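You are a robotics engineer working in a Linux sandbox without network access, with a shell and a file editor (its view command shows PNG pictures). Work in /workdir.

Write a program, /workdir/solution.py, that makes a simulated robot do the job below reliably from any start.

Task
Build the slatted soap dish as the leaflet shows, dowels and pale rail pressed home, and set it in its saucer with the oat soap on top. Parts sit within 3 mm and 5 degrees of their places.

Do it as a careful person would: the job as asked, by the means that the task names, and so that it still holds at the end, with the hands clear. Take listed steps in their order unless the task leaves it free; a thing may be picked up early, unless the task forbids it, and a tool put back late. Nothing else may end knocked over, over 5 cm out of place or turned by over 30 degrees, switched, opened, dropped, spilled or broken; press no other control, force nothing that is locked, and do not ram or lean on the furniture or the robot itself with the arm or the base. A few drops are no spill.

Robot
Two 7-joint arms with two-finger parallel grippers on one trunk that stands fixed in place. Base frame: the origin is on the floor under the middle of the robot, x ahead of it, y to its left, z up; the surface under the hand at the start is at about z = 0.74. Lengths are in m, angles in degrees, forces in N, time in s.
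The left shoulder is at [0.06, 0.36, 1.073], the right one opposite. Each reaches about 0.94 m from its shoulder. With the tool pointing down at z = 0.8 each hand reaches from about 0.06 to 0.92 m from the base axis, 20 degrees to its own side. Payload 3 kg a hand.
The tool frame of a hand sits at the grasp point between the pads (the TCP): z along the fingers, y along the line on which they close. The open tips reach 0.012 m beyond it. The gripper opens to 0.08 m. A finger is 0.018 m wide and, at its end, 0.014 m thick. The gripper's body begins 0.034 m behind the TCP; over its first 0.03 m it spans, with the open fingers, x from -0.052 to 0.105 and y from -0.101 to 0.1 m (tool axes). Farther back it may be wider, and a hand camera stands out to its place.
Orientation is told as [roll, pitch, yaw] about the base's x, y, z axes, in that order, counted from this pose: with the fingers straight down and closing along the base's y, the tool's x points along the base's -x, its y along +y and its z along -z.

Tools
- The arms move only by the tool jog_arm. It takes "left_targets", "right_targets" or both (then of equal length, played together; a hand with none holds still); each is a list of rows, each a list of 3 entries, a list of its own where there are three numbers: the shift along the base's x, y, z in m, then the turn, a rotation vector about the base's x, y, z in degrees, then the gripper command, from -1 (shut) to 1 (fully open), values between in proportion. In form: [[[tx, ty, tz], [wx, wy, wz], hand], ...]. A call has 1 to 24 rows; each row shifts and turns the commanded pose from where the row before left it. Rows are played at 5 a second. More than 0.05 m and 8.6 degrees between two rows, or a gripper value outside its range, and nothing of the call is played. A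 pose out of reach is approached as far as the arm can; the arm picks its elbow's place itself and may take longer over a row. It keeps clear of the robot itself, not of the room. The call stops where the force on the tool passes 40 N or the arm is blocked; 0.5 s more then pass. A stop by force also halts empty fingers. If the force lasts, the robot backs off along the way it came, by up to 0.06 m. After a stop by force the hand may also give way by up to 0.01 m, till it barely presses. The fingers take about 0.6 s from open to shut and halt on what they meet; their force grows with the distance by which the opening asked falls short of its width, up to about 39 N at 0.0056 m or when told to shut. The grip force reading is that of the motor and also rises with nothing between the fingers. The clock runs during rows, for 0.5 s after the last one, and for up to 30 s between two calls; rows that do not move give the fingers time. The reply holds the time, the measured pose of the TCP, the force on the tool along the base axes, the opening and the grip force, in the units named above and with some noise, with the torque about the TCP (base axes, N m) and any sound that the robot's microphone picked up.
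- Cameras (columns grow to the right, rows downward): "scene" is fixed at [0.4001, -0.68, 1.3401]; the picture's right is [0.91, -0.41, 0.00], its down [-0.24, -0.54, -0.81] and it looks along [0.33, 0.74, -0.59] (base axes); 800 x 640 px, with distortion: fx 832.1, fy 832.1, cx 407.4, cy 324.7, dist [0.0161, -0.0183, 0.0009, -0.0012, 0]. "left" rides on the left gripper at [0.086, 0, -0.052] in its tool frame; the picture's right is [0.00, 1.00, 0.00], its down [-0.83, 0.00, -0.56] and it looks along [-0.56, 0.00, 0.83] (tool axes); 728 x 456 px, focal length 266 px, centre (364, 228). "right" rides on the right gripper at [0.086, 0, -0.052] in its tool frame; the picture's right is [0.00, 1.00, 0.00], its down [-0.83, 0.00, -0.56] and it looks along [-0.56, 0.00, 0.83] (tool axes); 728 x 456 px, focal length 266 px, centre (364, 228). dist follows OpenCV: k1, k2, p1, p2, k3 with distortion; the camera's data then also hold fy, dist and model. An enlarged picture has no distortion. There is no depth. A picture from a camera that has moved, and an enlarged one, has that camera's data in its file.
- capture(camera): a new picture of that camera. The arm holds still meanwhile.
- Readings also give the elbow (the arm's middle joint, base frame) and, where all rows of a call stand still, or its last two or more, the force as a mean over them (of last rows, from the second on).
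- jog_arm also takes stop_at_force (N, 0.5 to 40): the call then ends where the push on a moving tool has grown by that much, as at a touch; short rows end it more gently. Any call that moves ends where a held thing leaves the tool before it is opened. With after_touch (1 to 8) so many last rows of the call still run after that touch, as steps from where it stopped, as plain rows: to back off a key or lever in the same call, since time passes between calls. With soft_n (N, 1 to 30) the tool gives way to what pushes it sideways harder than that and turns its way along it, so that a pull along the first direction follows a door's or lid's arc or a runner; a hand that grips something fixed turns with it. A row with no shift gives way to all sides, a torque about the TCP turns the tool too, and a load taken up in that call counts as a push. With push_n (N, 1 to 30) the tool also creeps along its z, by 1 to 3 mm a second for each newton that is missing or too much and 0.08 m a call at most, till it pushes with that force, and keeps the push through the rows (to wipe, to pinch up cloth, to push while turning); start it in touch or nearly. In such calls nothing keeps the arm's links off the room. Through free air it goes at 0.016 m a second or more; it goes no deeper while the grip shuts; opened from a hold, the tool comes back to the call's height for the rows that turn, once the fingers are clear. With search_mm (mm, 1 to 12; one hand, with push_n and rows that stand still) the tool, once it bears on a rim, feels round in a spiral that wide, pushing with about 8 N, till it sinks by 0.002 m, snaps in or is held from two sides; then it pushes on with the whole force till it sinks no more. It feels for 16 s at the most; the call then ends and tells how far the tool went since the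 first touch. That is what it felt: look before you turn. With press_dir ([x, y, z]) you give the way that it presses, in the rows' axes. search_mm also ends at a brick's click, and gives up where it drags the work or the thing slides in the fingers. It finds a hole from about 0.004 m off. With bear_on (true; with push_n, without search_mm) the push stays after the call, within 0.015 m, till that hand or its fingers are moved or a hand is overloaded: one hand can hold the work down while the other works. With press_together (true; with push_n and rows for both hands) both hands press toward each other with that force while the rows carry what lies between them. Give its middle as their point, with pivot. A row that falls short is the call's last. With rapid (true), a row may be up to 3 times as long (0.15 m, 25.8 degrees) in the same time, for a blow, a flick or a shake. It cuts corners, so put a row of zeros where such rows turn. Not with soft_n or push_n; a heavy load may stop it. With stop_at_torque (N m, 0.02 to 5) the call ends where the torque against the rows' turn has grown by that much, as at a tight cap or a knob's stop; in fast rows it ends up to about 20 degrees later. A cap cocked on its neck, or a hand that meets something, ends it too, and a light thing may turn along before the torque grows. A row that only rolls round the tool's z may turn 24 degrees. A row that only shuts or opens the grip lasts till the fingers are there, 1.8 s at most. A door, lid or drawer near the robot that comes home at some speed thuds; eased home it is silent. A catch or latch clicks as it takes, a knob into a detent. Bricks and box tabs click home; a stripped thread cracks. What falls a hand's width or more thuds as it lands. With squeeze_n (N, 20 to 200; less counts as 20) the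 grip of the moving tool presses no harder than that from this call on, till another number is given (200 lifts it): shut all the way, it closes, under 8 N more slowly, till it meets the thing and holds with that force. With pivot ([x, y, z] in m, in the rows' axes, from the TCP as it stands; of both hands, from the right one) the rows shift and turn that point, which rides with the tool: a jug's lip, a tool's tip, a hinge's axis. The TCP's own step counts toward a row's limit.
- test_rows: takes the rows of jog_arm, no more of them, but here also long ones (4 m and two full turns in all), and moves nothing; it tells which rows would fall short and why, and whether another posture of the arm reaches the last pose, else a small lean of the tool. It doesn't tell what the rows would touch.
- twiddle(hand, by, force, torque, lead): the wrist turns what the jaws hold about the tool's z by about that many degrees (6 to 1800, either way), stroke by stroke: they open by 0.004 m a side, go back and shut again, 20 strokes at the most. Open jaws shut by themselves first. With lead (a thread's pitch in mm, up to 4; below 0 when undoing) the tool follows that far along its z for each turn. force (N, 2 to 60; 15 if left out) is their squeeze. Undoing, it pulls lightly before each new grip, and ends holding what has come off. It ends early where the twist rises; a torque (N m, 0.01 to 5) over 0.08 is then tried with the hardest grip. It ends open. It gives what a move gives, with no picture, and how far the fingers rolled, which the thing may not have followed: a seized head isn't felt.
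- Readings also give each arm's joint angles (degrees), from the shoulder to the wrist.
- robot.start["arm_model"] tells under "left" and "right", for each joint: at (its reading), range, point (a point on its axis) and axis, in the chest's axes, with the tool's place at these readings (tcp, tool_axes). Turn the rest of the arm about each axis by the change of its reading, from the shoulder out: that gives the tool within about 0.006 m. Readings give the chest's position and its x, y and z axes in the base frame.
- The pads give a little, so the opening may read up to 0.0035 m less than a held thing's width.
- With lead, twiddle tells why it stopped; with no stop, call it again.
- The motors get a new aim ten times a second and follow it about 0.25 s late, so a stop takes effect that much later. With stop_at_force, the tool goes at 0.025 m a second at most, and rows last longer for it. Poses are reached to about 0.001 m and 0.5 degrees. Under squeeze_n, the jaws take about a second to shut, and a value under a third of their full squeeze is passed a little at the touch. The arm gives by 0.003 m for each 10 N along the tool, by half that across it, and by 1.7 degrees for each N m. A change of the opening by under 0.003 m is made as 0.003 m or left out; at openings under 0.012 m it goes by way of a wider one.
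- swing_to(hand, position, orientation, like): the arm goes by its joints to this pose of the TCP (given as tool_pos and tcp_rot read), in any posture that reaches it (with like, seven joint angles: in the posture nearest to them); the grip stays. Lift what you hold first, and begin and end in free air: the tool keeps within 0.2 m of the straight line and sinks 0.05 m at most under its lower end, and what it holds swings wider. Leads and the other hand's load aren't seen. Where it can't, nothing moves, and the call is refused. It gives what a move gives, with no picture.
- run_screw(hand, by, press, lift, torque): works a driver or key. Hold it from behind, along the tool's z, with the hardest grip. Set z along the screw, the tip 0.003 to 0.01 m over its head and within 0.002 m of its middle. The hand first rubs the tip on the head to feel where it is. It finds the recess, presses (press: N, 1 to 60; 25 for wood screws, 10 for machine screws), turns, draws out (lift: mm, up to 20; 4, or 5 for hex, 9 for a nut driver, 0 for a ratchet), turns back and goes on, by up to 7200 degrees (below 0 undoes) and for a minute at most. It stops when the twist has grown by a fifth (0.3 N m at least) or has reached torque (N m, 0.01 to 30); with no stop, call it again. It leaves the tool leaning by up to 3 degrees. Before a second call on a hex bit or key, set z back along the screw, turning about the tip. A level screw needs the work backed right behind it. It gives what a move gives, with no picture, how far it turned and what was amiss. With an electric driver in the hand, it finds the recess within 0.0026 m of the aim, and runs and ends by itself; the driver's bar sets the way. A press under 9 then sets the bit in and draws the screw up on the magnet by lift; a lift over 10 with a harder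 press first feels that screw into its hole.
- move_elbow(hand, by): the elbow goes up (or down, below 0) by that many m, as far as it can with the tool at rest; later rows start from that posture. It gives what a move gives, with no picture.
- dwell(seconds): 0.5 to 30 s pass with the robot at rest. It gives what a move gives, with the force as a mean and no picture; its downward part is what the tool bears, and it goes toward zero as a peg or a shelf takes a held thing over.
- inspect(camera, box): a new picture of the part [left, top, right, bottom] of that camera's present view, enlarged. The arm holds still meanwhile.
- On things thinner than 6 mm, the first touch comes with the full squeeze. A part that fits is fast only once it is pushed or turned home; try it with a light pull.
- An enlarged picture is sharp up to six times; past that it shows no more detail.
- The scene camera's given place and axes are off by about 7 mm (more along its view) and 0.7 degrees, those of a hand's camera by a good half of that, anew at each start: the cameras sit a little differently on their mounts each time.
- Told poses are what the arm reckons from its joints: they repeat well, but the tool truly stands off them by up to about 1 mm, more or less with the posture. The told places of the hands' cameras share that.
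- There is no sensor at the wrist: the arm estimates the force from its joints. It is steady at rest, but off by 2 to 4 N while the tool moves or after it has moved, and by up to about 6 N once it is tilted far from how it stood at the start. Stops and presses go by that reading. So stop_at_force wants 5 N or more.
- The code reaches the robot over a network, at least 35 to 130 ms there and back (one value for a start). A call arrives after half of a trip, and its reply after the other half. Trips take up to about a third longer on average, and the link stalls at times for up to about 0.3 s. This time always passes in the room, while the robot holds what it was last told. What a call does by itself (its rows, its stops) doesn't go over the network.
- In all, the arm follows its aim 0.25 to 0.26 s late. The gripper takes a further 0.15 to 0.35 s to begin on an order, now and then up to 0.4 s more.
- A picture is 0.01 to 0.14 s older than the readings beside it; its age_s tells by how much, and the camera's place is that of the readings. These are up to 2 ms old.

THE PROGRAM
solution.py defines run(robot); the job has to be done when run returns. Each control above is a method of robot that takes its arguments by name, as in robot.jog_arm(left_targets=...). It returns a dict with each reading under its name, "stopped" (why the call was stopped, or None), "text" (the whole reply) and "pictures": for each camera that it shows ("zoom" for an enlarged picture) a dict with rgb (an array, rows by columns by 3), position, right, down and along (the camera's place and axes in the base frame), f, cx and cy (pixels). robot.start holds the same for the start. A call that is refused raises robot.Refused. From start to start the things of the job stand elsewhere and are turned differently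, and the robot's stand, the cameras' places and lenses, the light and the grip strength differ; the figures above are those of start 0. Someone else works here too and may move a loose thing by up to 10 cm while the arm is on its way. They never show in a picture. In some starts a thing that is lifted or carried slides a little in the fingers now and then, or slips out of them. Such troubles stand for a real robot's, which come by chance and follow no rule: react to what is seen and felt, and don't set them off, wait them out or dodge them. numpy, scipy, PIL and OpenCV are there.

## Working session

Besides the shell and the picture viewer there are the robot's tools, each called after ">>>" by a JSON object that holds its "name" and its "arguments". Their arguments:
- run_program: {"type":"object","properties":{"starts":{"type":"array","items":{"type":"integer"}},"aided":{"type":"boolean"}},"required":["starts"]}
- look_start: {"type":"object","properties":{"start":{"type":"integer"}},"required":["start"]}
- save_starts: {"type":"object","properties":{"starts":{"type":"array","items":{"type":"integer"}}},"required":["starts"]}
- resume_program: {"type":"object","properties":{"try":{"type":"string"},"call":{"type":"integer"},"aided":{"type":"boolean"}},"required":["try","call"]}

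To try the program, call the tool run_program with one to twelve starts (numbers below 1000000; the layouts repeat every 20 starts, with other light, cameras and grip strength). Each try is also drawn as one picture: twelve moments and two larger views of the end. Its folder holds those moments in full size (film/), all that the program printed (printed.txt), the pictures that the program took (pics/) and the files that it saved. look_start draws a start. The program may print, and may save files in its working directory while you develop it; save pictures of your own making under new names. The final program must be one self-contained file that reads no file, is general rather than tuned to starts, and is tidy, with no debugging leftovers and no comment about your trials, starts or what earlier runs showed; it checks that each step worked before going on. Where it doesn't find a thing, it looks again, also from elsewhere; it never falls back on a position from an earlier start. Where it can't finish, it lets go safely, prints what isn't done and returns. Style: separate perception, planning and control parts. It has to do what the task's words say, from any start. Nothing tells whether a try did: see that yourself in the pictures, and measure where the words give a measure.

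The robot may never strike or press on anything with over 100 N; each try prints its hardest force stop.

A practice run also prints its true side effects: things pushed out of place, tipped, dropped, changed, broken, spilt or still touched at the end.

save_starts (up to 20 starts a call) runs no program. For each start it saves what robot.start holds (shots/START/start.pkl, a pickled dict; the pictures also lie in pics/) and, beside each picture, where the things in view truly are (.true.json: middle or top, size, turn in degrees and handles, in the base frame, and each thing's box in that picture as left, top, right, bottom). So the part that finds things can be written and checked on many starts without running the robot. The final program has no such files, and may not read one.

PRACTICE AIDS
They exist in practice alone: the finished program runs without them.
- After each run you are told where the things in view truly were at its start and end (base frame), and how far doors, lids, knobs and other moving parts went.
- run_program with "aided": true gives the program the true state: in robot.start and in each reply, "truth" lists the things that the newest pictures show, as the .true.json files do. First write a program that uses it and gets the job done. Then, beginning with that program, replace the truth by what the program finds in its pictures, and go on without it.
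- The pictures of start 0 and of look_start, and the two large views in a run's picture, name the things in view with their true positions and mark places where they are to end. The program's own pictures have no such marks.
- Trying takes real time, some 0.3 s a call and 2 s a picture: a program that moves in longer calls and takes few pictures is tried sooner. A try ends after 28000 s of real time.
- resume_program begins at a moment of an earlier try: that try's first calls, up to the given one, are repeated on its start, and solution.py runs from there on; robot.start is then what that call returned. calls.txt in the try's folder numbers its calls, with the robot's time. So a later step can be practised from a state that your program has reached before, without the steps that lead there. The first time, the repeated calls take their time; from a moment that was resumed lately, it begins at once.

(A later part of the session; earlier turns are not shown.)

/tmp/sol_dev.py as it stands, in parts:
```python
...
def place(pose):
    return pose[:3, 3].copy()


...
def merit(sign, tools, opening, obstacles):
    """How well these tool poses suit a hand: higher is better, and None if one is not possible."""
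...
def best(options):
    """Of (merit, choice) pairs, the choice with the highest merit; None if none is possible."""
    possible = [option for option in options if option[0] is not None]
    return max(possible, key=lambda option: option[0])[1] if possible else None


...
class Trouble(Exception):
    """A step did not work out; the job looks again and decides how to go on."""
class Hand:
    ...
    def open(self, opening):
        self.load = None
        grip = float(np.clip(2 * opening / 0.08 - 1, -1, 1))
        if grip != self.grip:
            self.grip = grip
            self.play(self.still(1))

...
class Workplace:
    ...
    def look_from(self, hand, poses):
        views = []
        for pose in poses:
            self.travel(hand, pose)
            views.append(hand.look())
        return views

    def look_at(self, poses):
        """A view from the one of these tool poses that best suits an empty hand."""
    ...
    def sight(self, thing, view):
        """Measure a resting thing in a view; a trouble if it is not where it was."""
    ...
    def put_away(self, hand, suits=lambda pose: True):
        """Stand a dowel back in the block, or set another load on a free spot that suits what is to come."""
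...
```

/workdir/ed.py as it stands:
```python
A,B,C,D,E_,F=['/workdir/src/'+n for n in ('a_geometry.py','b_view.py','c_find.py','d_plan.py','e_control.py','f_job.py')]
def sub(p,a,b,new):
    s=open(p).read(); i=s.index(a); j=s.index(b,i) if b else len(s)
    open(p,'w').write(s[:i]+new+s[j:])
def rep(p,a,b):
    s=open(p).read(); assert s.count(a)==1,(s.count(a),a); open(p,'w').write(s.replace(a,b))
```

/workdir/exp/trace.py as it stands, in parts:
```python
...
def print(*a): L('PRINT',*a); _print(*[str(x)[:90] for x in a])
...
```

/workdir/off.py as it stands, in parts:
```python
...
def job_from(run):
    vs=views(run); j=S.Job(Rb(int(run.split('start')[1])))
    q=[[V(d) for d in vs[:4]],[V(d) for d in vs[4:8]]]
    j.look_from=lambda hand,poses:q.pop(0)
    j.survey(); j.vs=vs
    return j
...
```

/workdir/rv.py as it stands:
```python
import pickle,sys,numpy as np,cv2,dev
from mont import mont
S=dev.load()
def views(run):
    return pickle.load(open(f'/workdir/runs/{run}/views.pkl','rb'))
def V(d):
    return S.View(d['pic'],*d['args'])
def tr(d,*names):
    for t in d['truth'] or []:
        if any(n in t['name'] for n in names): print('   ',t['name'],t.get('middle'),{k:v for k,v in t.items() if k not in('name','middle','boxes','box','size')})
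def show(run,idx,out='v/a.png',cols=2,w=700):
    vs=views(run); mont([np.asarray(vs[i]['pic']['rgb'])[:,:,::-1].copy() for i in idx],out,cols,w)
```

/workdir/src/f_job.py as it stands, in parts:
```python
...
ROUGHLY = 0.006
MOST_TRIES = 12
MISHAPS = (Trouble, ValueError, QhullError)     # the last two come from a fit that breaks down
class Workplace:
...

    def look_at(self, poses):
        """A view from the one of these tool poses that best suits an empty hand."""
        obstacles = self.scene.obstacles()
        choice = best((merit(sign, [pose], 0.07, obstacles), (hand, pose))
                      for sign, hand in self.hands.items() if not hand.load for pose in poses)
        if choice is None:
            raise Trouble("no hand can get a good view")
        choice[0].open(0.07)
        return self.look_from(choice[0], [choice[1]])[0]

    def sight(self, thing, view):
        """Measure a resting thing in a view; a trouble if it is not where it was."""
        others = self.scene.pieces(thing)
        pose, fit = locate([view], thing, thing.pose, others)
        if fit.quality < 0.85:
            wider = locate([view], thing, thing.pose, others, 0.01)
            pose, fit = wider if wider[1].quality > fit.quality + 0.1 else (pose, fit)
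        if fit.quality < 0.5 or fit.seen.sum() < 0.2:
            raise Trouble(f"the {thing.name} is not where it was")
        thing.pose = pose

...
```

```bash
cd /workdir && python3 - <<'E'
from ed import *
sub(F,"    def look_at(self, poses):","    def sight(self",'''    def look_at(self, poses):
        """A view from the one of these tool poses that best suits a hand, an empty one if possible."""
        def choose(hands):
            return best((merit(hand.sign, [pose], 0.07, obstacles), (hand, pose)) for hand in hands for pose in poses)

        both = self.hands.values()
        obstacles = self.scene.obstacles(*(hand.load for hand in both))
        choice = choose(hand for hand in both if not hand.load) or choose(both)
        if choice is None:
            raise Trouble("no hand can get a good view")
        hand, pose = choice
        if hand.load:
            self.put_away(hand)
        hand.open(0.07)
        return self.look_from(hand, [pose])[0]

''')
rep(F,"MOST_TRIES = 12","MOST_TRIES = 20")
E
awk 'length>120' src/*.py
cat > t15.py <<'E'
from off import *
import sys,glob,re
runs=[d[5:] for d in sorted(glob.glob('runs/02[4-9]_*')+glob.glob('runs/04[05]_*')) if os.path.exists(d+'/views.pkl')]
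seen=set(); runs=[r for r in runs if not (r.split('start')[1] in seen or seen.add(r.split('start')[1]))]
N={'soap':'oat soap','saucer':'drip saucer','block':'dowel block','dowel':'slat dowel'}
for run in runs[int(sys.argv[1])::2]:
    try: j=job_from(run)
    except Exception as e: print(run,'FAIL',e,flush=True); continue
    T=[t for d in j.vs[:8] for t in d['truth'] or []]
    e=[(min([np.linalg.norm(S.place(t.pose)[:2]-x['centre'][:2]) for x in T if x['name']==N.get(t.name,t.name)] or [0])*1e3,t.name) for t in j.scene.things]
    print(run,'%.1f %s'%max(e),len(e),flush=True)
E
export OMP_NUM_THREADS=1 OPENBLAS_NUM_THREADS=1; (python3 t15.py 0 > v/s0.txt 2>&1 & sleep 3; python3 t15.py 1 > v/s1.txt 2>&1; wait); cat v/s0.txt v/s1.txt | sort -k2 -n -r | awk '{printf "%s; ", $0}'
```

```text
028_start44 3.2 saucer 11; 028_start42 2.7 dowel 11; 026_start21 2.4 saucer 11; 024_start9 2.4 saucer 11; 027_start39 2.3 saucer 11; 026_start29 2.3 saucer 11; 026_start24 2.3 saucer 11; 028_start47 2.2 soap 11; 028_start40 2.2 dowel 11; 027_start38 2.2 block 11; 027_start33 2.2 pale rail 11; 027_start35 2.0 pale rail 11; 024_start0 1.9 dowel 11; 029_start50 1.8 dowel 11; 028_start46 1.7 dark rail 11; 027_start36 1.7 saucer 11; 026_start25 1.7 saucer 11; 028_start45 1.6 saucer 11; 027_start34 1.6 dowel 11; 027_start32 1.6 dowel 11; 025_start3 1.6 dowel 11; 025_start13 1.6 dowel 11; 024_start8 1.6 soap 11; 029_start49 1.5 dowel 11; 029_start51 1.4 dark rail 11; 028_start43 1.4 saucer 11; 027_start30 1.4 soap 11; 026_start27 1.4 dowel 11; 045_start17 1.3 dark rail 11; 040_start100 1.3 dowel 11; 029_start48 1.3 dowel 11; 026_start22 1.3 block 11; 028_start41 1.2 dowel 11; 026_start28 1.2 saucer 11; 026_start23 1.2 dowel 11; 024_start4 1.2 block 11; 040_start111 1.1 dowel 11; 026_start26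 1.1 dark rail 11; 027_start37 1.0 pale rail 11; 026_start20 1.0 dowel 11; 027_start31 0.9 dark rail 11; 040_start10 0.8 pale rail 11; 
```

```bash
cd /workdir && ls && cat mk.sh && wc -l src/*.py && cat m35.py meas.py res.py
```

```text
col.py
dev.py
ed.py
exp
final_v4.py
held.py
l100.py
l111.py
lay.py
lean.py
m35.py
meas.py
mk.sh
mont.py
off.py
pics
q.py
res.py
runs
rv.py
shots
solution.py
src
src_v1
src_v2
src_v3
src_v4
start0
sv.py
t.py
t1.py
t10.py
t11.py
t12.py
t13.py
t14.py
t15.py
t2.py
t3.py
t4.py
t5.py
t6.py
t7.py
t8.py
t9.py
v
#!/bin/sh
cd /workdir
if [ "$1" = final ]; then cat src/*.py > solution.py; else cat src/*.py exp/trace.py $1 > solution.py; fi
python3 -c "import ast;ast.parse(open('solution.py').read())" && (python3 -m pyflakes solution.py 2>/dev/null | head; wc -l solution.py)
  206 src/a_geometry.py
  232 src/b_view.py
  239 src/c_find.py
  256 src/d_plan.py
  182 src/e_control.py
  660 src/f_job.py
 1775 total
from meas import err
err(110,(0.648,-0.227),9,(0.654,-0.263),-171,(0.642,-0.19),-171,(0.649,-0.226),-171)
err(111,(0.719,0.14),177,(0.721,0.177),177,(0.717,0.104),177,(0.719,0.141),-3)
err(112,(0.7,0.025),-102,(0.736,0.017),-102,(0.665,0.032),-102,(0.701,0.024),78)
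err(113,(0.632,-0.092),-119,(0.665,-0.11),61,(0.601,-0.075),61,(0.633,-0.091),-119)
err(114,(0.631,0.063),-90,(0.668,0.062),-91,(0.595,0.063),-91,(0.63,0.063),-90)
err(115,(0.693,0.007),-106,(0.728,-0.003),73,(0.658,0.018),-107,(0.694,0.006),74)
err(116,(0.559,-0.033),161,(0.571,0.003),162,(0.547,-0.066),-18,(0.559,-0.032),162)
err(117,(0.596,-0.099),-92,(0.633,-0.1),-93,(0.56,-0.096),87,(0.596,-0.098),-93)
err(118,(0.671,-0.087),-166,(0.68,-0.123),14,(0.663,-0.052),-166,(0.672,-0.087),14)
err(119,(0.696,0.026),109,(0.73,0.038),109,(0.661,0.014),-71,(0.695,0.025),109)
import numpy as np,sys
def err(n,s,sy,d,dy,p,py,o,oy):
    s,d,p,o=map(np.array,(s,d,p,o)); a=np.radians(sy); v=np.array([-np.sin(a),np.cos(a)]); v*=np.sign(v@(d-s))
    w=lambda x:abs((x+90)%180-90)
    print(n,'dark %.1f pale %.1f soap %.1f mm'%tuple(1e3*np.linalg.norm(x) for x in (d-s-0.0365*v,p-s+0.0365*v,o-s)),'spacing %.1f'%(1e3*np.linalg.norm(d-p)),'deg',w(dy-sy),w(py-sy),w(oy-sy))
import sys,glob,re
# compact summary of the traces of a run number
for d in sorted(glob.glob(f'/workdir/runs/{int(sys.argv[1]):03d}_start*'),key=lambda d:int(d.split('start')[1])):
    try: T=open(d+'/trace.txt').read().split('\n')
    except Exception: print(d,'no trace'); continue
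    print('==',d.split('/')[-1],T[-2][:40])
    for l in T:
        m=re.search(r' q ([\d.]+) seen ([\d.]+)',l)
        odd='PRINT' in l and 'The dish is' not in l or 'DID' in l or 'FAULT' in l or 'leans' in l or 'laid' in l or 'gaps' in l or 'Error' in l or ('  jog' in l and 'snap' not in l and 'left the tool' not in l) or (m and float(m.group(1))<0.58)
        m=re.search(r'in hand.* d \[([^\]]*)\]',l)
        if m and max(abs(float(x)) for x in m.group(1).split())>2.0: odd=True
        if odd: print('  ',l[:int(sys.argv[2]) if len(sys.argv)>2 else 200])
```

```bash
cd /workdir && cat src/f_job.py
```

```text
# ======================================================================================
# The job
# ======================================================================================

CLOSE_UP = [76, 56, 652, 416]       # takes in a held dowel and, over any hole, one end of the rail
SAFE_HEIGHT = 0.85
PRESS_FORCE = 36.0
ROUGHLY = 0.006
MOST_TRIES = 20
MISHAPS = (Trouble, ValueError, QhullError)     # the last two come from a fit that breaks down


class Workplace:
    """Looking at the things on the table and handling them."""

    def __init__(self, robot):
        self.hands = {hand.sign: hand for hand in (Hand(robot, "left"), Hand(robot, "right"))}
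        self.scene, self.looks, self.tuned = None, 0, False
        self.frame = self.pale = self.soap = self.saucer = self.block = None

    # ---- moving about and looking

    def travel(self, hand, goal, alone=True):
        """Up, across and down to the goal, with the other hand out of the way."""
        other = self.hands[-hand.sign]
        if alone and distance(other.pose, parking(other.sign)) > 0.02:
            self.travel(other, parking(other.sign), alone=False)
        hand.regain_posture()
        obstacles = self.scene.obstacles(hand.load) if self.scene else np.zeros((0, 3))
        level = plan_route(hand.sign, hand.aim, goal, hand.boxes(), obstacles, SAFE_HEIGHT if self.scene else 1.04)
        if distance(hand.aim, level[0]) > 0.002:
            hand.move(level[0], speed=0.12 if hand.load else 0.2, settle=0)
        if distance(level[-1], goal) > 0.002:
            hand.move(*level[1:], settle=0)
            hand.approach(goal, settle=2)
        else:
            hand.move(*level[1:-1], goal, settle=2)

    def look_from(self, hand, poses):
        views = []
        for pose in poses:
            self.travel(hand, pose)
            views.append(hand.look())
        return views

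    def look_at(self, poses):
        """A view from the one of these tool poses that best suits a hand, an empty one if possible."""
        def choose(hands):
            return best((merit(hand.sign, [pose], 0.07, obstacles), (hand, pose)) for hand in hands for pose in poses)

        both = self.hands.values()
        obstacles = self.scene.obstacles(*(hand.load for hand in both))
        choice = choose(hand for hand in both if not hand.load) or choose(both)
        if choice is None:
            raise Trouble("no hand can get a good view")
        hand, pose = choice
        if hand.load:
            self.put_away(hand)
        hand.open(0.07)
        return self.look_from(hand, [pose])[0]

    def sight(self, thing, view):
        """Measure a resting thing in a view; a trouble if it is not where it was."""
        others = self.scene.pieces(thing)
        pose, fit = locate([view], thing, thing.pose, others)
        if fit.quality < 0.85:
            wider = locate([view], thing, thing.pose, others, 0.01)
            pose, fit = wider if wider[1].quality > fit.quality + 0.1 else (pose, fit)
        if fit.quality < 0.5 or fit.seen.sum() < 0.2:
            raise Trouble(f"the {thing.name} is not where it was")
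        thing.pose = pose

    def sight_load(self, hand, view):
        """Measure how the hand's load lies between the fingers. Gives how far it has slid."""
        held, fit = locate_in_hand(view, hand.load, hand.held, self.scene.pieces(hand.load))
        if fit.quality < 0.4:
            raise Trouble(f"the {hand.load.name} can't be made out in the {hand.side} hand")
        slide = distance(held, hand.held)
        hand.held, hand.load.pose = held, view.tool @ held
        return slide

    def survey(self):
        """Find the parts and what is in the way, and learn how the cameras sit on the hands."""
        views = {sign: self.look_from(hand, survey_poses(sign, self.looks)) for sign, hand in self.hands.items()}
        self.looks += 1
        every = views[1] + views[-1]
        table = find_table(every)
        things = []
        for name, size in SIZES.items():
            poses = candidates(every, SOLIDS[name].colour, size, table)
            if not poses:
                raise Trouble(f"the {name} is not to be seen")
            things.append(Thing(name, poses[0]))
        for sign, hand in self.hands.items():
            calibrate(views[sign], things, 0.006, 0.4)
            hand.mount = views[sign][0].mount
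        for thing in things:
            thing.pose = search(views[nearer_hand(thing)], thing, table, [])
            if thing.pose is None:
                raise Trouble(f"the {thing.name} is not to be seen")
        self.frame, self.pale, self.soap, self.saucer, self.block = things
        things += dowels_in_block(views[nearer_hand(self.block)], self.block)
        known = [piece for thing in things for piece in thing.pieces()]
        foot, yaw, lean = find_leaflet(every, known)
        leaflet = leaflet_points(foot - 0.004, yaw, lean, np.arange(-0.5, 0.4, 0.008), np.arange(0, 0.34, 0.008))
        table = np.minimum(table, before_leaflet(foot, yaw) + 0.008)
        self.scene = Scene(table, things, np.vstack([leaflet.reshape(-1, 3), find_clutter(every, known, table)]))
        if len(self.scene.named("dowel")) < len(HOLES):
            raise Trouble("a dowel is not to be seen")

    def tune_cameras(self):
        """Refine each camera's seat by turning it above the nearer rail."""
        for sign in (-1, 1):
            hand = self.hands[sign]
            rail = min((self.frame, self.pale), key=lambda rail: np.linalg.norm(from_shoulder(sign, place(rail.pose))))
            views = self.look_from(hand, poses_around(sign, place(rail.pose), 0.885, (-130, -40, 50)))
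            if calibrate(views, [rail], 0.0015, 0.1).support[0] < 0.8:
                raise Trouble(f"the {rail.name} is not where it was")
            hand.mount = views[0].mount
        self.tuned = True

    def look_again(self):
        """Find every thing afresh that no hand holds, from other places and by the other hand than last time."""
        self.looks += 1
        hand = min(self.hands.values(), key=lambda hand: (hand.load is not None, hand.sign * (-1) ** self.looks))
        views = self.look_from(hand, survey_poses(hand.sign, self.looks))
        scene, loads = self.scene, [hand.load for hand in self.hands.values()]
        scene.things = [thing for thing in scene.things if thing.name != "dowel" or thing in loads]
        for thing, base, seats in ((self.block, None, []), (self.saucer, None, []), (self.pale, None, []),
                                   (self.frame, self.saucer, DISH_SEATS), (self.soap, self.frame, SOAP_SEATS)):
            if thing in scene.things and thing not in loads:
                likely = [laid_down(thing, thing.pose)] + [base.pose @ seat for seat in seats if thing is self.soap
                                                           or "pale rail" in thing.fitted]
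                pose = search(views, thing, scene.table, scene.pieces(thing), likely)
                if pose is None:
                    raise Trouble(f"the {thing.name} is not to be seen")
                if corner_gap(thing, pose) > 0.003:
                    thing.pose = pose
        scene.things += dowels_in_block(views, self.block)
        for _ in range(len(HOLES) - len(self.frame.fitted) - len(scene.named("dowel"))):
            pose = search(views, Thing("dowel", None), scene.table, scene.pieces())
            if pose is None:
                raise Trouble("a dowel is not to be seen")
            scene.things.append(Thing("dowel", pose))

    # ---- handling

    def holder(self, name):
        return next((hand for hand in self.hands.values() if hand.load and hand.load.name == name), None)

    def pick(self, thing, plan):
        """Look at a thing from just above, then grip it as the plan, a (sign, grasp) pair, says."""
        if plan is None:
            raise Trouble(f"no hand can grip the {thing.name} as is needed")
        hand, grasp = self.hands[plan[0]], plan[1]
        if hand.load:
            self.put_away(hand)
        hand.open(grasp.opening)
        self.travel(hand, thing.pose @ grasp.tool @ shift(z=-0.05))
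        self.sight(thing, hand.look())
        tool = thing.pose @ grasp.tool
        hand.move(tool @ shift(z=-0.045), speed=0.06, settle=0)
        hand.approach(tool)
        hand.take(thing, grasp, squeeze=25 if thing is self.soap else 200)
        return hand

    def seat_for(self, hand, target, seats):
        """The seat on the target to which the hand best brings its load; None if it reaches none."""
        obstacles = self.scene.obstacles(hand.load)
        return best((merit(hand.sign, [target.pose @ seat @ inverse(hand.held)], hand.grasp.opening, obstacles), seat)
                    for seat in seats)

    def fetch(self, thing, grasps, target, seats):
        """A hand that holds the thing in such a way that it can bring it to a seat on the target."""
        def plan(pose):
            return plan_carry(pose, grasps, [target.pose @ seat for seat in seats], self.scene.obstacles(thing))

        hand = self.holder(thing.name)
        if hand and self.seat_for(hand, target, seats) is not None:
            return hand
        if hand:
            self.put_away(hand, plan)
        elif not plan(thing.pose):
            self.move_aside(thing, plan)
        return self.pick(thing, plan(thing.pose))

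    def bring(self, hand, target, seats, height, aside, box=None):
        """Bring the load to this height above one of its seats on the target. Gives the seat's tool pose.

        The hand stops twice beside the seat, where its camera sees both the load and the target.
        """
        def tool(rise=0.0, side=0.0):
            return shift(z=rise) @ target.pose @ seat @ inverse(hand.held) @ shift(y=side)

        seat = self.seat_for(hand, target, seats)
        if seat is None:
            raise Trouble(f"the {hand.side} hand can't bring the {hand.load.name} to the {target.name}")
        obstacles = self.scene.obstacles(hand.load, target)
        side = max((aside, -aside, 0.0), key=lambda side: min(clearance(tool(height, side), hand.boxes(), obstacles),
                                                              0.02 if side else 0.005))
        self.travel(hand, tool(height + 0.03, side))
        rise = 0.03
        for _ in range(5):
            view = hand.look(box)
            steady = self.sight_load(hand, view) < 0.002
            self.sight(target, view)
            if target is self.frame and hand.load.name == "dowel":
                target.pose = target.pose @ shift(hole_offset(view, target))
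            if steady and rise < 0.03:
                break
            rise = 0.005 if steady else 0.03
            hand.approach(tool(height + rise, side), settle=2)
        hand.approach(tool(height + 0.003))
        hand.align(tool())
        return tool()

    def let_go(self, hand):
        hand.open(hand.grasp.opening)
        hand.move(hand.aim @ shift(z=-0.045), speed=0.08)

    def set_down(self, hand, tool):
        """Lower the load until it bears on what is under it, and let go."""
        hand.approach(shift(z=0.003) @ tool)
        hand.align(tool)
        _, short = hand.press(tool, 5.0)
        if short > 0.003:
            raise Trouble(f"the {hand.load.name} came to rest on something")
        self.let_go(hand)

    def put_at(self, hand, spot):
        self.travel(hand, shift(z=0.025) @ spot @ inverse(hand.held))
        self.sight_load(hand, hand.look())
        hand.move(shift(z=0.025) @ spot @ inverse(hand.held), speed=0.06, settle=0)
        thing = hand.load
        self.set_down(hand, spot @ inverse(hand.held))
        thing.pose = spot

    def put_away(self, hand, suits=lambda pose: True):
        """Stand a dowel back in the block, or set another load on a free spot that suits what is to come."""
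        thing = hand.load
        if thing.name == "dowel" and upright(hand.held):
            seats = [slot_seat(slot) @ turn(z=yaw) for slot in range(len(BLOCK_SLOTS)) for yaw in range(0, 360, 15)
                     if all(distance(self.block.pose @ slot_seat(slot), dowel.pose) > 0.01
                            for dowel in self.scene.named("dowel") if dowel is not thing)]
            self.set_down(hand, self.bring(hand, self.block, seats, BLOCK[2] - SLOT_FLOOR, 0.0, CLOSE_UP))
            return
        obstacles = self.scene.obstacles(thing)
        for spot in free_spots(self.scene, thing, laid_down(thing, FINGERS_DOWN @ hand.held), (0.5, 0.0)):
            if merit(hand.sign, [spot @ inverse(hand.held)], hand.grasp.opening, obstacles) and suits(spot):
                self.put_at(hand, spot)
                return
        raise Trouble(f"there is no room to put the {thing.name} down")

    def lower_by_feel(self, hand):
        """The last resort for a load: go down over the open table until it touches, and let go."""
        resting = laid_down(hand.load, FINGERS_DOWN @ hand.held)
        spot = next(free_spots(self.scene, hand.load, resting, (0.5, 0.0)), shift(0.5) @ resting)
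        tool = spot @ inverse(hand.held)
        self.travel(hand, shift(z=0.06) @ tool)
        hand.play(hand.rows([tool], 0.05), stop_at_force=6)
        hand.rest()
        self.let_go(hand)

    def move_aside(self, thing, suits, near=None):
        """Carry a thing to the nearest free spot that suits what is to come."""
        if not can_grip(thing, self.scene.obstacles(thing)):
            self.make_room(thing)
            if suits(thing.pose):
                return
        obstacles = self.scene.obstacles(thing)
        for spot in free_spots(self.scene, thing, laid_down(thing, thing.pose), near or place(thing.pose)):
            plan = plan_carry(thing.pose, grasps_for(thing), [spot], obstacles)
            if plan and suits(spot):
                self.put_at(self.pick(thing, plan), spot)
                return
        raise Trouble(f"there is no way to move the {thing.name}")

    def make_room(self, thing):
        """Free a hemmed-in thing: carry off the loose part that is in the hand's way, or else drag the thing."""
        for other in (self.soap, self.pale, self.frame):
            loose = other is not thing and other in self.scene.things and upright(other.pose)
            rest = self.scene.obstacles(thing, other)
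            if loose and can_grip(thing, rest) and can_grip(other, self.scene.obstacles(other)):
                self.move_aside(other, lambda pose: distance(pose, thing.pose) > 0.13
                                and can_grip(thing, np.vstack([rest, other.skin(pose)])))
                return
        self.drag_clear(thing)

    def drag_clear(self, thing):
        """Draw a thing, with the fingertips on its top, away from what keeps the hand from gripping it."""
        plan = None if thing.fitted else plan_drag(self.scene, thing)
        if plan is None:
            raise Trouble(f"there is no way to get at the {thing.name}")
        hand, (tool, way) = self.hands[plan[0]], plan[1:]
        if hand.load:
< truncated lines 298-359 >
...far a laid thing may lie from its place

    def next_step(self):
        if self.scene is None:
            return "find the parts", self.survey
        if not self.tuned:
            return "tune the cameras", self.tune_cameras
        if not self.arranged:
            return "arrange the rails", self.arrange_rails
        if len(self.frame.fitted) < len(HOLES):
            return f"fit dowel {len(self.frame.fitted) + 1}", self.fit_dowel
        if self.pale_seat is None:
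            return "true the dowels", self.true_dowels
        if "pale rail" not in self.frame.fitted:
            return "fit the pale rail", self.fit_pale_rail
        if not self.built:
            return "check the pale rail", self.check_pale_rail
        if not self.measured and self.sits(self.frame, self.saucer, DISH_SEATS, ROUGHLY):
            return "check the saucer", self.check_saucer
        if not self.sits(self.frame, self.saucer, DISH_SEATS, self.slack):
            return "lay the dish in the saucer", self.lay_dish
        if not self.sits(self.soap, self.frame, self.soap_seats(), self.slack):
            return "lay the soap on the dish", self.lay_soap
        return None

    def sits(self, thing, base, seats, slack):
        offset, angle = misfit(thing.pose, [base.pose @ seat for seat in seats])
        return not self.holder(thing.name) and offset < slack and angle < 1500 * slack

    # ---- building the dish

    def dowel_plan(self, dowel, frame_pose, hole):
        """The (merit, (sign, pose)) for fitting a dowel, with its pose turned to suit the grasp."""
        grasp, obstacles = DOWEL_GRASPS[0], self.scene.obstacles(dowel, self.frame)
        goal = frame_pose @ dowel_seat(hole) @ grasp.tool
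        options = []
        for sign, yaw in itertools.product(self.hands, range(0, 360, 15)):
            pose = shift(*place(dowel.pose)) @ turn(z=yaw)
            twist = abs(wrist_angle(sign, pose @ grasp.tool) - wrist_angle(sign, goal))
            value = merit(sign, [pose @ grasp.tool, goal], grasp.opening, obstacles) if twist < 100 else None
            if value is not None:
                options.append((value - twist / 300, (sign, pose)))
        return max(options, key=lambda option: option[0], default=None)

    def frame_merit(self, pose):
        """How easily the remaining dowels go into the frame at this pose; None if they don't."""
        holes = sorted(set(range(len(HOLES))) - set(self.frame.fitted))
        plans = [self.dowel_plan(dowel, pose, hole) for dowel in self.scene.named("dowel")
                 if upright(dowel.pose) for hole in (holes[0], holes[-1])]
        return min((plan[0] for plan in plans), default=0.0) if all(plans) else None

    def pale_plan(self, pale_pose):
        """A way to fetch the pale rail once the dowels have moved from the block to the frame."""
        obstacles = self.scene.obstacles(self.pale, *self.scene.named("dowel"))
        dowels = [apply(self.frame.pose @ dowel_seat(hole), SOLIDS["dowel"].skin) for hole in range(len(HOLES))]
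        return plan_carry(pale_pose, RAIL_GRASPS, [self.frame.pose @ PALE_SEAT @ half for half in HALF_TURNS],
                          np.vstack([obstacles] + dowels))

    def place_frame(self):
        """Choose the end of the dark rail to begin at, and move the rail if the dowels can't get to it."""
        def choice(pose):
            ways = [pose] if self.frame.fitted else [pose @ half for half in HALF_TURNS]
            return best((self.frame_merit(way), way) for way in ways)

        if choice(self.frame.pose) is None:
            self.move_aside(self.frame, lambda pose: choice(pose) is not None, near=(0.5, 0.0))
        if choice(self.frame.pose) is not None:
            self.frame.pose = choice(self.frame.pose)

    def arrange_rails(self):
        self.place_frame()
        if not self.pale_plan(self.pale.pose):
            self.move_aside(self.pale, self.pale_plan)
        self.arranged = True

    def lift_fallen_dowel(self, dowel, hole):
        """Grip a dowel that lies flat, with a hand whose partner can bring it to the hole."""
        def plan(pose):
            return plan_carry(pose, FALLEN_GRASPS, [pose], obstacles, givers)

        grasp, obstacles = DOWEL_GRASPS[0], self.scene.obstacles(dowel)
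        goal = self.frame.pose @ dowel_seat(hole) @ grasp.tool
        givers = [-sign for sign in self.hands if merit(sign, [goal], grasp.opening, obstacles) is not None]
        if not plan(dowel.pose):
            self.move_aside(dowel, plan)
        return self.pick(dowel, plan(dowel.pose))

    def fetch_dowel(self, hole):
        """A hand that holds a dowel ready for the hole. One that has fallen over is taken first."""
        hand = self.holder("dowel")
        fallen = [dowel for dowel in self.scene.named("dowel") if not upright(dowel.pose)]
        if hand is None and fallen:
            self.place_frame()
            hand = self.lift_fallen_dowel(fallen[0], hole)
        if hand and not upright(hand.held):
            hand = self.hand_over(hand)
        if hand and self.seat_for(hand, self.frame, [dowel_seat(hole)]) is not None:
            return hand
        if hand:
            self.put_away(hand)
        self.place_frame()
        for dowel in sorted(self.scene.named("dowel"), key=lambda dowel: distance(dowel.pose, self.frame.pose)):
            plan = upright(dowel.pose) and self.dowel_plan(dowel, self.frame.pose, hole)
            if plan:
                sign, dowel.pose = plan[1]
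                return self.pick(dowel, (sign, DOWEL_GRASPS[0]))
        raise Trouble("no dowel is to be had")

    def fit_dowel(self):
        """Press a dowel into the next hole. One that has slid in the fingers is only started, then gripped anew."""
        hole = len(HOLES) - 1 - len(self.frame.fitted)
        hand = self.fetch_dowel(hole)
        for _ in range(3):
            tool = self.bring(hand, self.frame, [dowel_seat(hole)], HOLE_DEPTH, 0.02, CLOSE_UP)
            firm = distance(hand.held, inverse(hand.grasp.tool)) < 0.004
            snapped, short = hand.press(tool, PRESS_FORCE if firm else LIGHT_FORCE, HOLE_MOUTH)
            if snapped or short < HOLE_MOUTH:
                break
            hand.held = hand.held @ shift(z=HOLE_DEPTH - short)
        else:
            raise Trouble("the dowel does not go into its hole")
        self.scene.things.remove(hand.load)
        self.frame.fitted[hole] = (SOLIDS["dowel"], dowel_seat(hole))
        self.let_go(hand)
        if not snapped:
            self.unsnapped.add(hole)
            self.press_dowel(hole, (0.0, 0.0))

    def grip_frame(self, grasps):
        """Grip the frame where it stands. Gives the hand and the frame's pose."""
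        plan = plan_carry(self.frame.pose, grasps, [self.frame.pose], self.scene.obstacles(self.frame))
        return self.pick(self.frame, plan), self.frame.pose

    def press_dowel(self, hole, lean):
        """Grip a dowel that stands in the frame, press it home and take this lean out of its top."""
        hand, pose = self.grip_frame(moved_grasps([dowel_seat(hole)], DOWEL_GRASPS))
        if hole in self.unsnapped:
            hand.bear(shift(z=-0.004) @ hand.pose, PRESS_FORCE)
            self.unsnapped.discard(hole)
        else:
            hand.bear(hand.pose, 18.0)
        foot = pose @ shift(HOLES[hole])
        righting = turn(*np.degrees([lean[1], -lean[0], 0.0]) / DOWEL_LENGTH)
        hand.move(foot @ righting @ inverse(foot) @ hand.aim, speed=0.01, settle=2, touching=True)
        hand.ease()
        self.let_go(hand)
        self.frame.pose = pose

    def look_at_frame(self):
        """A view of the upright frame from the side."""
        view = self.look_at([self.frame.pose @ down(0, 0, 0.15, yaw) for yaw in (-90, 90)])
        self.sight(self.frame, view)
        return view

    def true_dowels(self):
        """Straighten the dowels until their tops stand in line for the pale rail."""
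        for limit in (0.0008, 0.0009, 0.001, 0.0012):
            leans, fit = dowel_leans(self.look_at_frame(), self.frame, self.scene.pieces(self.frame))
            if fit.support.min() < 0.4:
                raise Trouble("a dowel in the frame can't be made out")
            strays = leans - np.median(leans, axis=0)
            holes = self.unsnapped | set(np.flatnonzero(np.abs(strays).max(axis=1) > limit))
            if not holes:
                self.pale_seat = shift((leans[:, 0].max() + leans[:, 0].min()) / 2) @ PALE_SEAT
                return
            for hole in sorted(holes):
                self.press_dowel(hole, strays[hole])
        raise Trouble("the dowels do not stand in line")

    def fit_pale_rail(self):
        seats = [self.pale_seat @ half for half in HALF_TURNS]
        hand = self.fetch(self.pale, RAIL_GRASPS, self.frame, seats)
        tool = self.bring(hand, self.frame, seats, HOLE_DEPTH, 0.04)
        snapped, short = hand.press(tool, PRESS_FORCE, HOLE_MOUTH)
        if not snapped and short > HOLE_MOUTH:
            hand.move(shift(z=0.03) @ tool, speed=0.03)
            self.pale_seat = None
            raise Trouble("the pale rail does not go onto the dowels")
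        self.scene.things.remove(self.pale)
        self.frame.fitted["pale rail"] = (SOLIDS["pale rail"], self.pale_seat)
        if not snapped:
            self.unsnapped.add("pale rail")
        self.let_go(hand)

    def check_pale_rail(self):
        """See that the pale rail is down at both ends, and press it once more where it is not."""
        gaps, fit = pale_gaps(self.look_at_frame(), self.frame, self.scene.pieces(self.frame))
        if fit.quality < 0.5:
            raise Trouble("the pale rail can't be made out on the frame")
        if gaps.max() < 0.002 and not self.unsnapped:
            self.built = True
            return
        x = float(np.clip(15 * (gaps[1] - gaps[0]), -0.03, 0.03))
        hand, pose = self.grip_frame(moved_grasps([shift(x, 0, gaps.mean())], UPRIGHT_GRASPS))
        hand.press(shift(z=-gaps.mean()) @ hand.pose, PRESS_FORCE + 2)
        self.unsnapped.clear()
        self.let_go(hand)
        self.frame.pose = pose

    # ---- laying the dish and the soap in the saucer

    def lift_upright_dish(self):
        """Grip the upright dish, if possible with the hand whose partner has the easier way to the saucer."""
        def plan(pose):
            obstacles = self.scene.obstacles(self.frame)
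            options = []
            for sign, grasp in itertools.product(self.hands, UPRIGHT_GRASPS):
                giving = merit(sign, [pose @ grasp.tool], grasp.opening, obstacles)
                second = taking_grasp(sign, meeting_pose(sign, self.frame) @ inverse(grasp.tool))
                takings = [merit(-sign, [self.saucer.pose @ seat @ second.tool], second.opening, obstacles)
                           for seat in DISH_SEATS]
                taking = max(-2 if value is None else value for value in takings)
                if giving is not None:
                    options.append((giving + 2 * taking, (sign, grasp)))
            return best(options)

        if not plan(self.frame.pose):
            self.move_aside(self.frame, plan)
        return self.pick(self.frame, plan(self.frame.pose))

    def lay_dish(self):
        self.measured = False
        if not self.holder("soap") and self.soap.pose[2, 3] > TABLE + SOAP[2] / 2 + 0.003:
            self.move_aside(self.soap, lambda pose: True)
        hand = self.holder("dark rail")
        if hand is None and upright(self.frame.pose):
            hand = self.lift_upright_dish()
        if hand and upright(hand.held):
            self.hand_over(hand)
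        hand = self.fetch(self.frame, LEDGE_GRASPS, self.saucer, DISH_SEATS)
        self.set_down(hand, self.bring(hand, self.saucer, DISH_SEATS, 0.012, 0.04))

    def soap_seats(self):
        """The soap's seats on the dish, drawn halfway toward the saucer's middle."""
        offset = place(self.saucer.pose) - place(self.frame.pose @ SOAP_SEATS[0])
        return [shift(*offset * [0.5, 0.5, 0] @ self.frame.pose[:3, :3]) @ seat for seat in SOAP_SEATS]

    def lay_soap(self):
        self.measured = False
        hand = self.fetch(self.soap, SOAP_GRASPS, self.frame, self.soap_seats())
        self.set_down(hand, self.bring(hand, self.frame, self.soap_seats(), 0.01, 0.04))

    def check_saucer(self):
        """Measure the saucer and what lies in it, looking along the rails; each look allows a little more slack."""
        things = [self.saucer, self.frame]
        self.frame.pose = laid_down(self.frame, self.frame.pose, TABLE + SAUCER_FLOOR)
        if self.sits(self.soap, self.frame, SOAP_SEATS, ROUGHLY):
            self.soap.pose = laid_down(self.soap, self.soap.pose, self.frame.pose[2, 3] + DOWEL_RADIUS)
            things.append(self.soap)
        view = self.look_at([self.saucer.pose @ turn(z=yaw) @ down(0.01, 0, 0.1, 0) for yaw in (0, 180)])
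        for thing in things:
            self.sight(thing, view)
        self.measured, self.slack = True, min(self.slack + 0.0002, 0.0025)

    # ---- the whole

    def work(self):
        """Take step after step until the job is done or one step has been tried too often."""
        tries, in_doubt = Counter(), False
        while self.next_step():
            title, step = self.next_step()
            tries[title] += 1
            if tries[title] > MOST_TRIES:
                return
            try:
                if in_doubt and self.scene:
                    self.look_again()
                else:
                    step()
                in_doubt = False
            except MISHAPS as mishap:
                print(f"{title}: {mishap}")
                in_doubt, self.measured = True, False

    def withdraw(self):
        """Put down what is still held and take both hands clear."""
        for hand in self.hands.values():
            for unload in (self.put_away, self.put_away, self.lower_by_feel, self.lower_by_feel):
                try:
                    if hand.load:
                        unload(hand)
                    self.travel(hand, parking(hand.sign), alone=False)
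                    break
                except MISHAPS as mishap:
                    print(f"withdraw: {mishap}")

    def undone(self):
        """The parts of the job that have not been seen to be done."""
        laid = self.built and self.sits(self.frame, self.saucer, DISH_SEATS, self.slack)
        parts = {"pressing the dowels into the dark rail": self.pale_seat is not None,
                 "pressing the pale rail onto the dowels": self.built,
                 "setting the dish in its saucer": laid,
                 "laying the soap on the dish": self.next_step() is None}
        return [part for part, done in parts.items() if not done]


def run(robot):
    job = Job(robot)
    job.work()
    job.withdraw()
    undone = job.undone()
    print(f"Not done: {', '.join(undone)}." if undone else "The dish is built and lies in its saucer with the soap.")
```

```bash
cd /workdir && sed -n 295,362p src/f_job.py; cat exp/trace.py; cat exp/fault.py; ls exp
```

```text
            raise Trouble(f"there is no way to get at the {thing.name}")
        hand, (tool, way) = self.hands[plan[0]], plan[1:]
        if hand.load:
            self.put_away(hand)
        hand.open(0.06)
        self.travel(hand, shift(z=0.06) @ tool)
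        planned_at = place(thing.pose)
        self.sight(thing, hand.look())
        tool = shift(*place(thing.pose) - planned_at) @ tool
        hand.open(0.0)
        hand.approach(shift(z=0.004) @ tool)
        hand.bear(tool, 7.0)
        hand.move(way @ hand.aim, speed=0.03, touching=True)
        hand.move(shift(z=0.06) @ hand.aim, speed=0.05, settle=2)
        hand.open(0.06)
        thing.pose = way @ thing.pose
        self.sight(thing, hand.look())

    def hand_over(self, giver):
        """Turn a load by a right angle: the giver tilts it halfway, and the other hand takes it from the side."""
        thing, taker = giver.load, self.hands[-giver.sign]
        if taker.load:
            self.put_away(taker)
        meeting = meeting_pose(giver.sign, thing)
        self.travel(giver, down(*place(meeting) + [0, 0.1 * giver.sign, 0.02], yaw_of(meeting)))
        giver.move(meeting, settle=2)
        if thing.name == "dowel":
            grasp = DOWEL_GRASPS[0]
            thing.pose = thing.pose if giver.held[0, 2] < 0 else thing.pose @ turn(x=180)
        else:
            self.sight_load(giver, giver.look())
            grasp = taking_grasp(giver.sign, thing.pose)
        taker.open(grasp.opening + 0.004)
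        away = thing.pose @ grasp.tool @ shift(z=-0.12)
        try:
            self.travel(taker, away, alone=False)
            taker.move(away @ shift(z=0.085), speed=0.1, settle=2)
            view = taker.look()
            held, fit = locate_in_hand(view, thing, inverse(view.tool) @ thing.pose,
                                       finger_pieces(giver.pose, giver.opening))
            if fit.quality < 0.4:
                raise Trouble(f"the {thing.name} can't be made out for the handover")
            thing.pose = view.tool @ held
            taker.approach(thing.pose @ grasp.tool)
            taker.take(thing, grasp)
        except Trouble:
            taker.move(away, speed=0.08)
            raise
        giver.open(giver.grasp.opening)
        giver.move(giver.aim @ shift(z=-0.03), speed=0.06, settle=0)
        giver.move(giver.aim @ shift(z=-0.07))
        return taker


class Job(Workplace):
    """The steps of the job. Which one comes next follows from what has been seen and felt so far."""

    def __init__(self, robot):
        super().__init__(robot)
        self.arranged = False
        self.unsnapped = set()      # fitted pieces that have not been heard to snap home
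        self.pale_seat = None       # set once the dowels are seen to stand in line
        self.built = False
        self.measured = False       # whether what lies in the saucer has been seen from close by
        self.slack = 0.0013         # how far a laid thing may lie from its place

    def next_step(self):
        if self.scene is None:


# ---- development tracing (not part of the final program)
import pickle, traceback, time as _time
np.set_printoptions(precision=4,suppress=True,linewidth=200)
_F=[]; _V=[]; _TR=[None]; _N=[0]; _T=[0]
def L(*a): _F.append(f"[{_N[0]} {_T[0]:.0f}s] "+' '.join(str(x) for x in a))
def _d(a,b): return (np.r_[(place(b)-place(a))*1000,rotation_between(a,b)]).round(1)
def _wrap(owner,name,after):
    f=owner[name] if isinstance(owner,dict) else getattr(owner,name)
    def g(*a,**k):
        r=f(*a,**k); after(r,*a,**k); return r
    if isinstance(owner,dict): owner[name]=g
    else: setattr(owner,name,g)
def _play(r,h,control,**k):
    if 'by' in k: L('  elbow',h.side,np.round(_Q[-1][2]),'->',np.round(r[h.side+'_joint angles']),place(h.pose)-place(h.aim),round(r['time']-_T[0],1))
    _N[0]+=1; _T[0]=r['time']
    ex=[l for l in r['text'].split('\n') if not l.startswith(('stops so far','left_','right_','chest','time',"left joints","right joints"))]
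    if r['stopped'] or ex and 'by' not in k: L('  jog',h.side,place(h.pose),'op',h.opening,'F',r[h.side+'_ft_force'],r['stopped'] or '',ex)
    q=np.array(r[h.side+'_joint angles']); _Q.append((h.side,_N[0],q,place(h.pose)))
    if _P: _P[0].append(f"{(h.pose[2,3]-_P[1][2,3])*1000:.1f}:{h.lift:.0f}({(h.pose[0,3]-_P[1][0,3])*1000:.1f},{(h.pose[1,3]-_P[1][1,3])*1000:.1f})"+'S'*('snap' in r['text']))
_P=[]; _Q=[]
_wrap(Hand,'command',_play)
_press=Hand.bear
def _pr(h,goal,*a,**k):
    _P[:]=[[],goal]
    try: return _press(h,goal,*a,**k)
    finally: L('  press',' '.join(_P[0])); _P.clear()
Hand.bear=_pr
_VI=View.__init__
def _vi(v,pic,*a,**k):
    _VI(v,pic,*a,**k); _N[0]+=1; v.no=len(_V); _V.append(dict(pic=pic,args=a,n=_N[0],truth=_TR[0]))
View.__init__=_vi
_wrap(globals(),'locate',lambda r,views,thing,guess,*a,**k: len(views)==1 and L('  locate',thing.name,'v',views[0].no,place(r[0]),round(heading(r[0][:3,0]),1),'d',_d(guess,r[0])[[0,1,5]],'q',round(r[1].quality,2),'seen',r[1].seen.sum().round(2)))
_wrap(globals(),'locate_in_hand',lambda r,view,thing,held,*a,**k: L('  in hand',thing.name,'v',view.no,(place(r[0])*1000).round(1),'d',_d(held,r[0]),'q',round(r[1].quality,2),'seen',r[1].seen.sum().round(2)))
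_wrap(globals(),'calibrate',lambda r,views,*a,**k: L('  calibrate',(views[0].mount*[1e3,1e3,1e3,1,1,1]).round(2),r.support.round(2)))
_wrap(globals(),'search',lambda r,views,thing,*a,**k: L('  search',thing.name,None if r is None else (place(r),round(heading(r[:3,0])),r[2,:3].round(2))))
_wrap(globals(),'dowel_leans',lambda r,*a,**k: L('  leans',(r[0][:,0]*1000).round(1),(r[0][:,1]*1000).round(1),r[1].support.round(1)))
_wrap(globals(),'hole_offset',lambda r,*a,**k: L('  holes',round(r*1000,1)))
_wrap(globals(),'pale_gaps',lambda r,*a,**k: L('  gaps',(r[0]*1000).round(1),round(r[1].quality,2)))
_wrap(Job,'check_saucer',lambda r,j,*a,**k: L('  laid',np.round(misfit(j.frame.pose,[j.saucer.pose@s for s in DISH_SEATS]),4),np.round(misfit(j.soap.pose,[j.frame.pose@s for s in SOAP_SEATS]),4)))
for _n in ('put_away','move_aside','make_room','drag_clear','press_dowel','look_again','hand_over'): _wrap(Job,_n,lambda r,j,*a,_n=_n,**k: L('  DID',_n,[getattr(x,'name',x) for x in a if not callable(x) and not isinstance(x,(Hand,list))]))
_wrap(Hand,'take',lambda r,h,t,*a,**k: L('  take',h.side,t.name,place(h.pose),'yaw',round(yaw_of(h.pose)),'op',h.opening,h.reading[h.side+'_grip_force']))
_print=print
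def print(*a): L('PRINT',*a); _print(*[str(x)[:90] for x in a])
_run=run
class _R:
    def __init__(s,r): s._r=r; s.start=r.start; s.Refused=r.Refused
    def __getattr__(s,n):
        def f(**k):
            r=getattr(s._r,n)(**k)
            if r.get('truth'): _TR[0]=r['truth']
            return r
        return f
def run(robot):
    t=_time.process_time()
    try: _run(_R(robot))
    except Exception: L(traceback.format_exc()); _print(traceback.format_exc()[-400:])
    finally:
        L('cpu',_time.process_time()-t); open('trace.txt','w').write('\n'.join(_F)+'\n'); pickle.dump(_V,open('views.pkl','wb')); pickle.dump(_Q,open('joints.pkl','wb'))

# ---- fault injection: let go of loads during level travel
import random
_CH={'dowel':0.0,'pale rail':0.9,'upright':0.0,'flat':0.9,'soap':0.9}
_MAXF={'dowel':1}
_CNT=Counter(); _RNG=[None]
_mv=Hand.move
def _fmove(h,*w,**k):
    if _RNG[0] is None: _RNG[0]=random.Random(str(h.robot.start['left_tool_pos'])+str(h.robot.start['pictures']['left']['position']))
    if h.load and len(w)>1:
        kind=h.load.name
        if kind=='dark rail' and 'pale rail' in h.load.fitted: kind='upright' if upright(h.held) else 'flat'
        if _CNT[kind]<_MAXF.get(kind,1) and (kind!='dowel' or upright(h.held)) and _RNG[0].random()<_CH.get(kind,0):
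            _CNT[kind]+=1
            rows=h.rows(list(w),0.22)[:20]; n=_RNG[0].randrange(0,max(1,len(rows)-1)) if kind!='upright' else 0
            rows=rows[:n+3]
            g=2*(h.opening+0.012)/0.08-1
            a=max(0,n-1)
            rows=[[r[0],r[1],g if i>=a else r[2]] for i,r in enumerate(rows)]+[[[0,0,0],[0,0,0],g]]*2
            h.play(rows); h.rest(); h.rest()
            L('FAULT',kind,n,place(h.pose)); _print('FAULT',kind)
            h.check_load()
    return _mv(h,*w,**k)
Hand.move=_fmove
base.py
dbg.py
e1.py
e2.py
e3.py
e4.py
e5.py
e6.py
e7.py
fault.py
fault2.py
fault3.py
swing.py
trace.py
```

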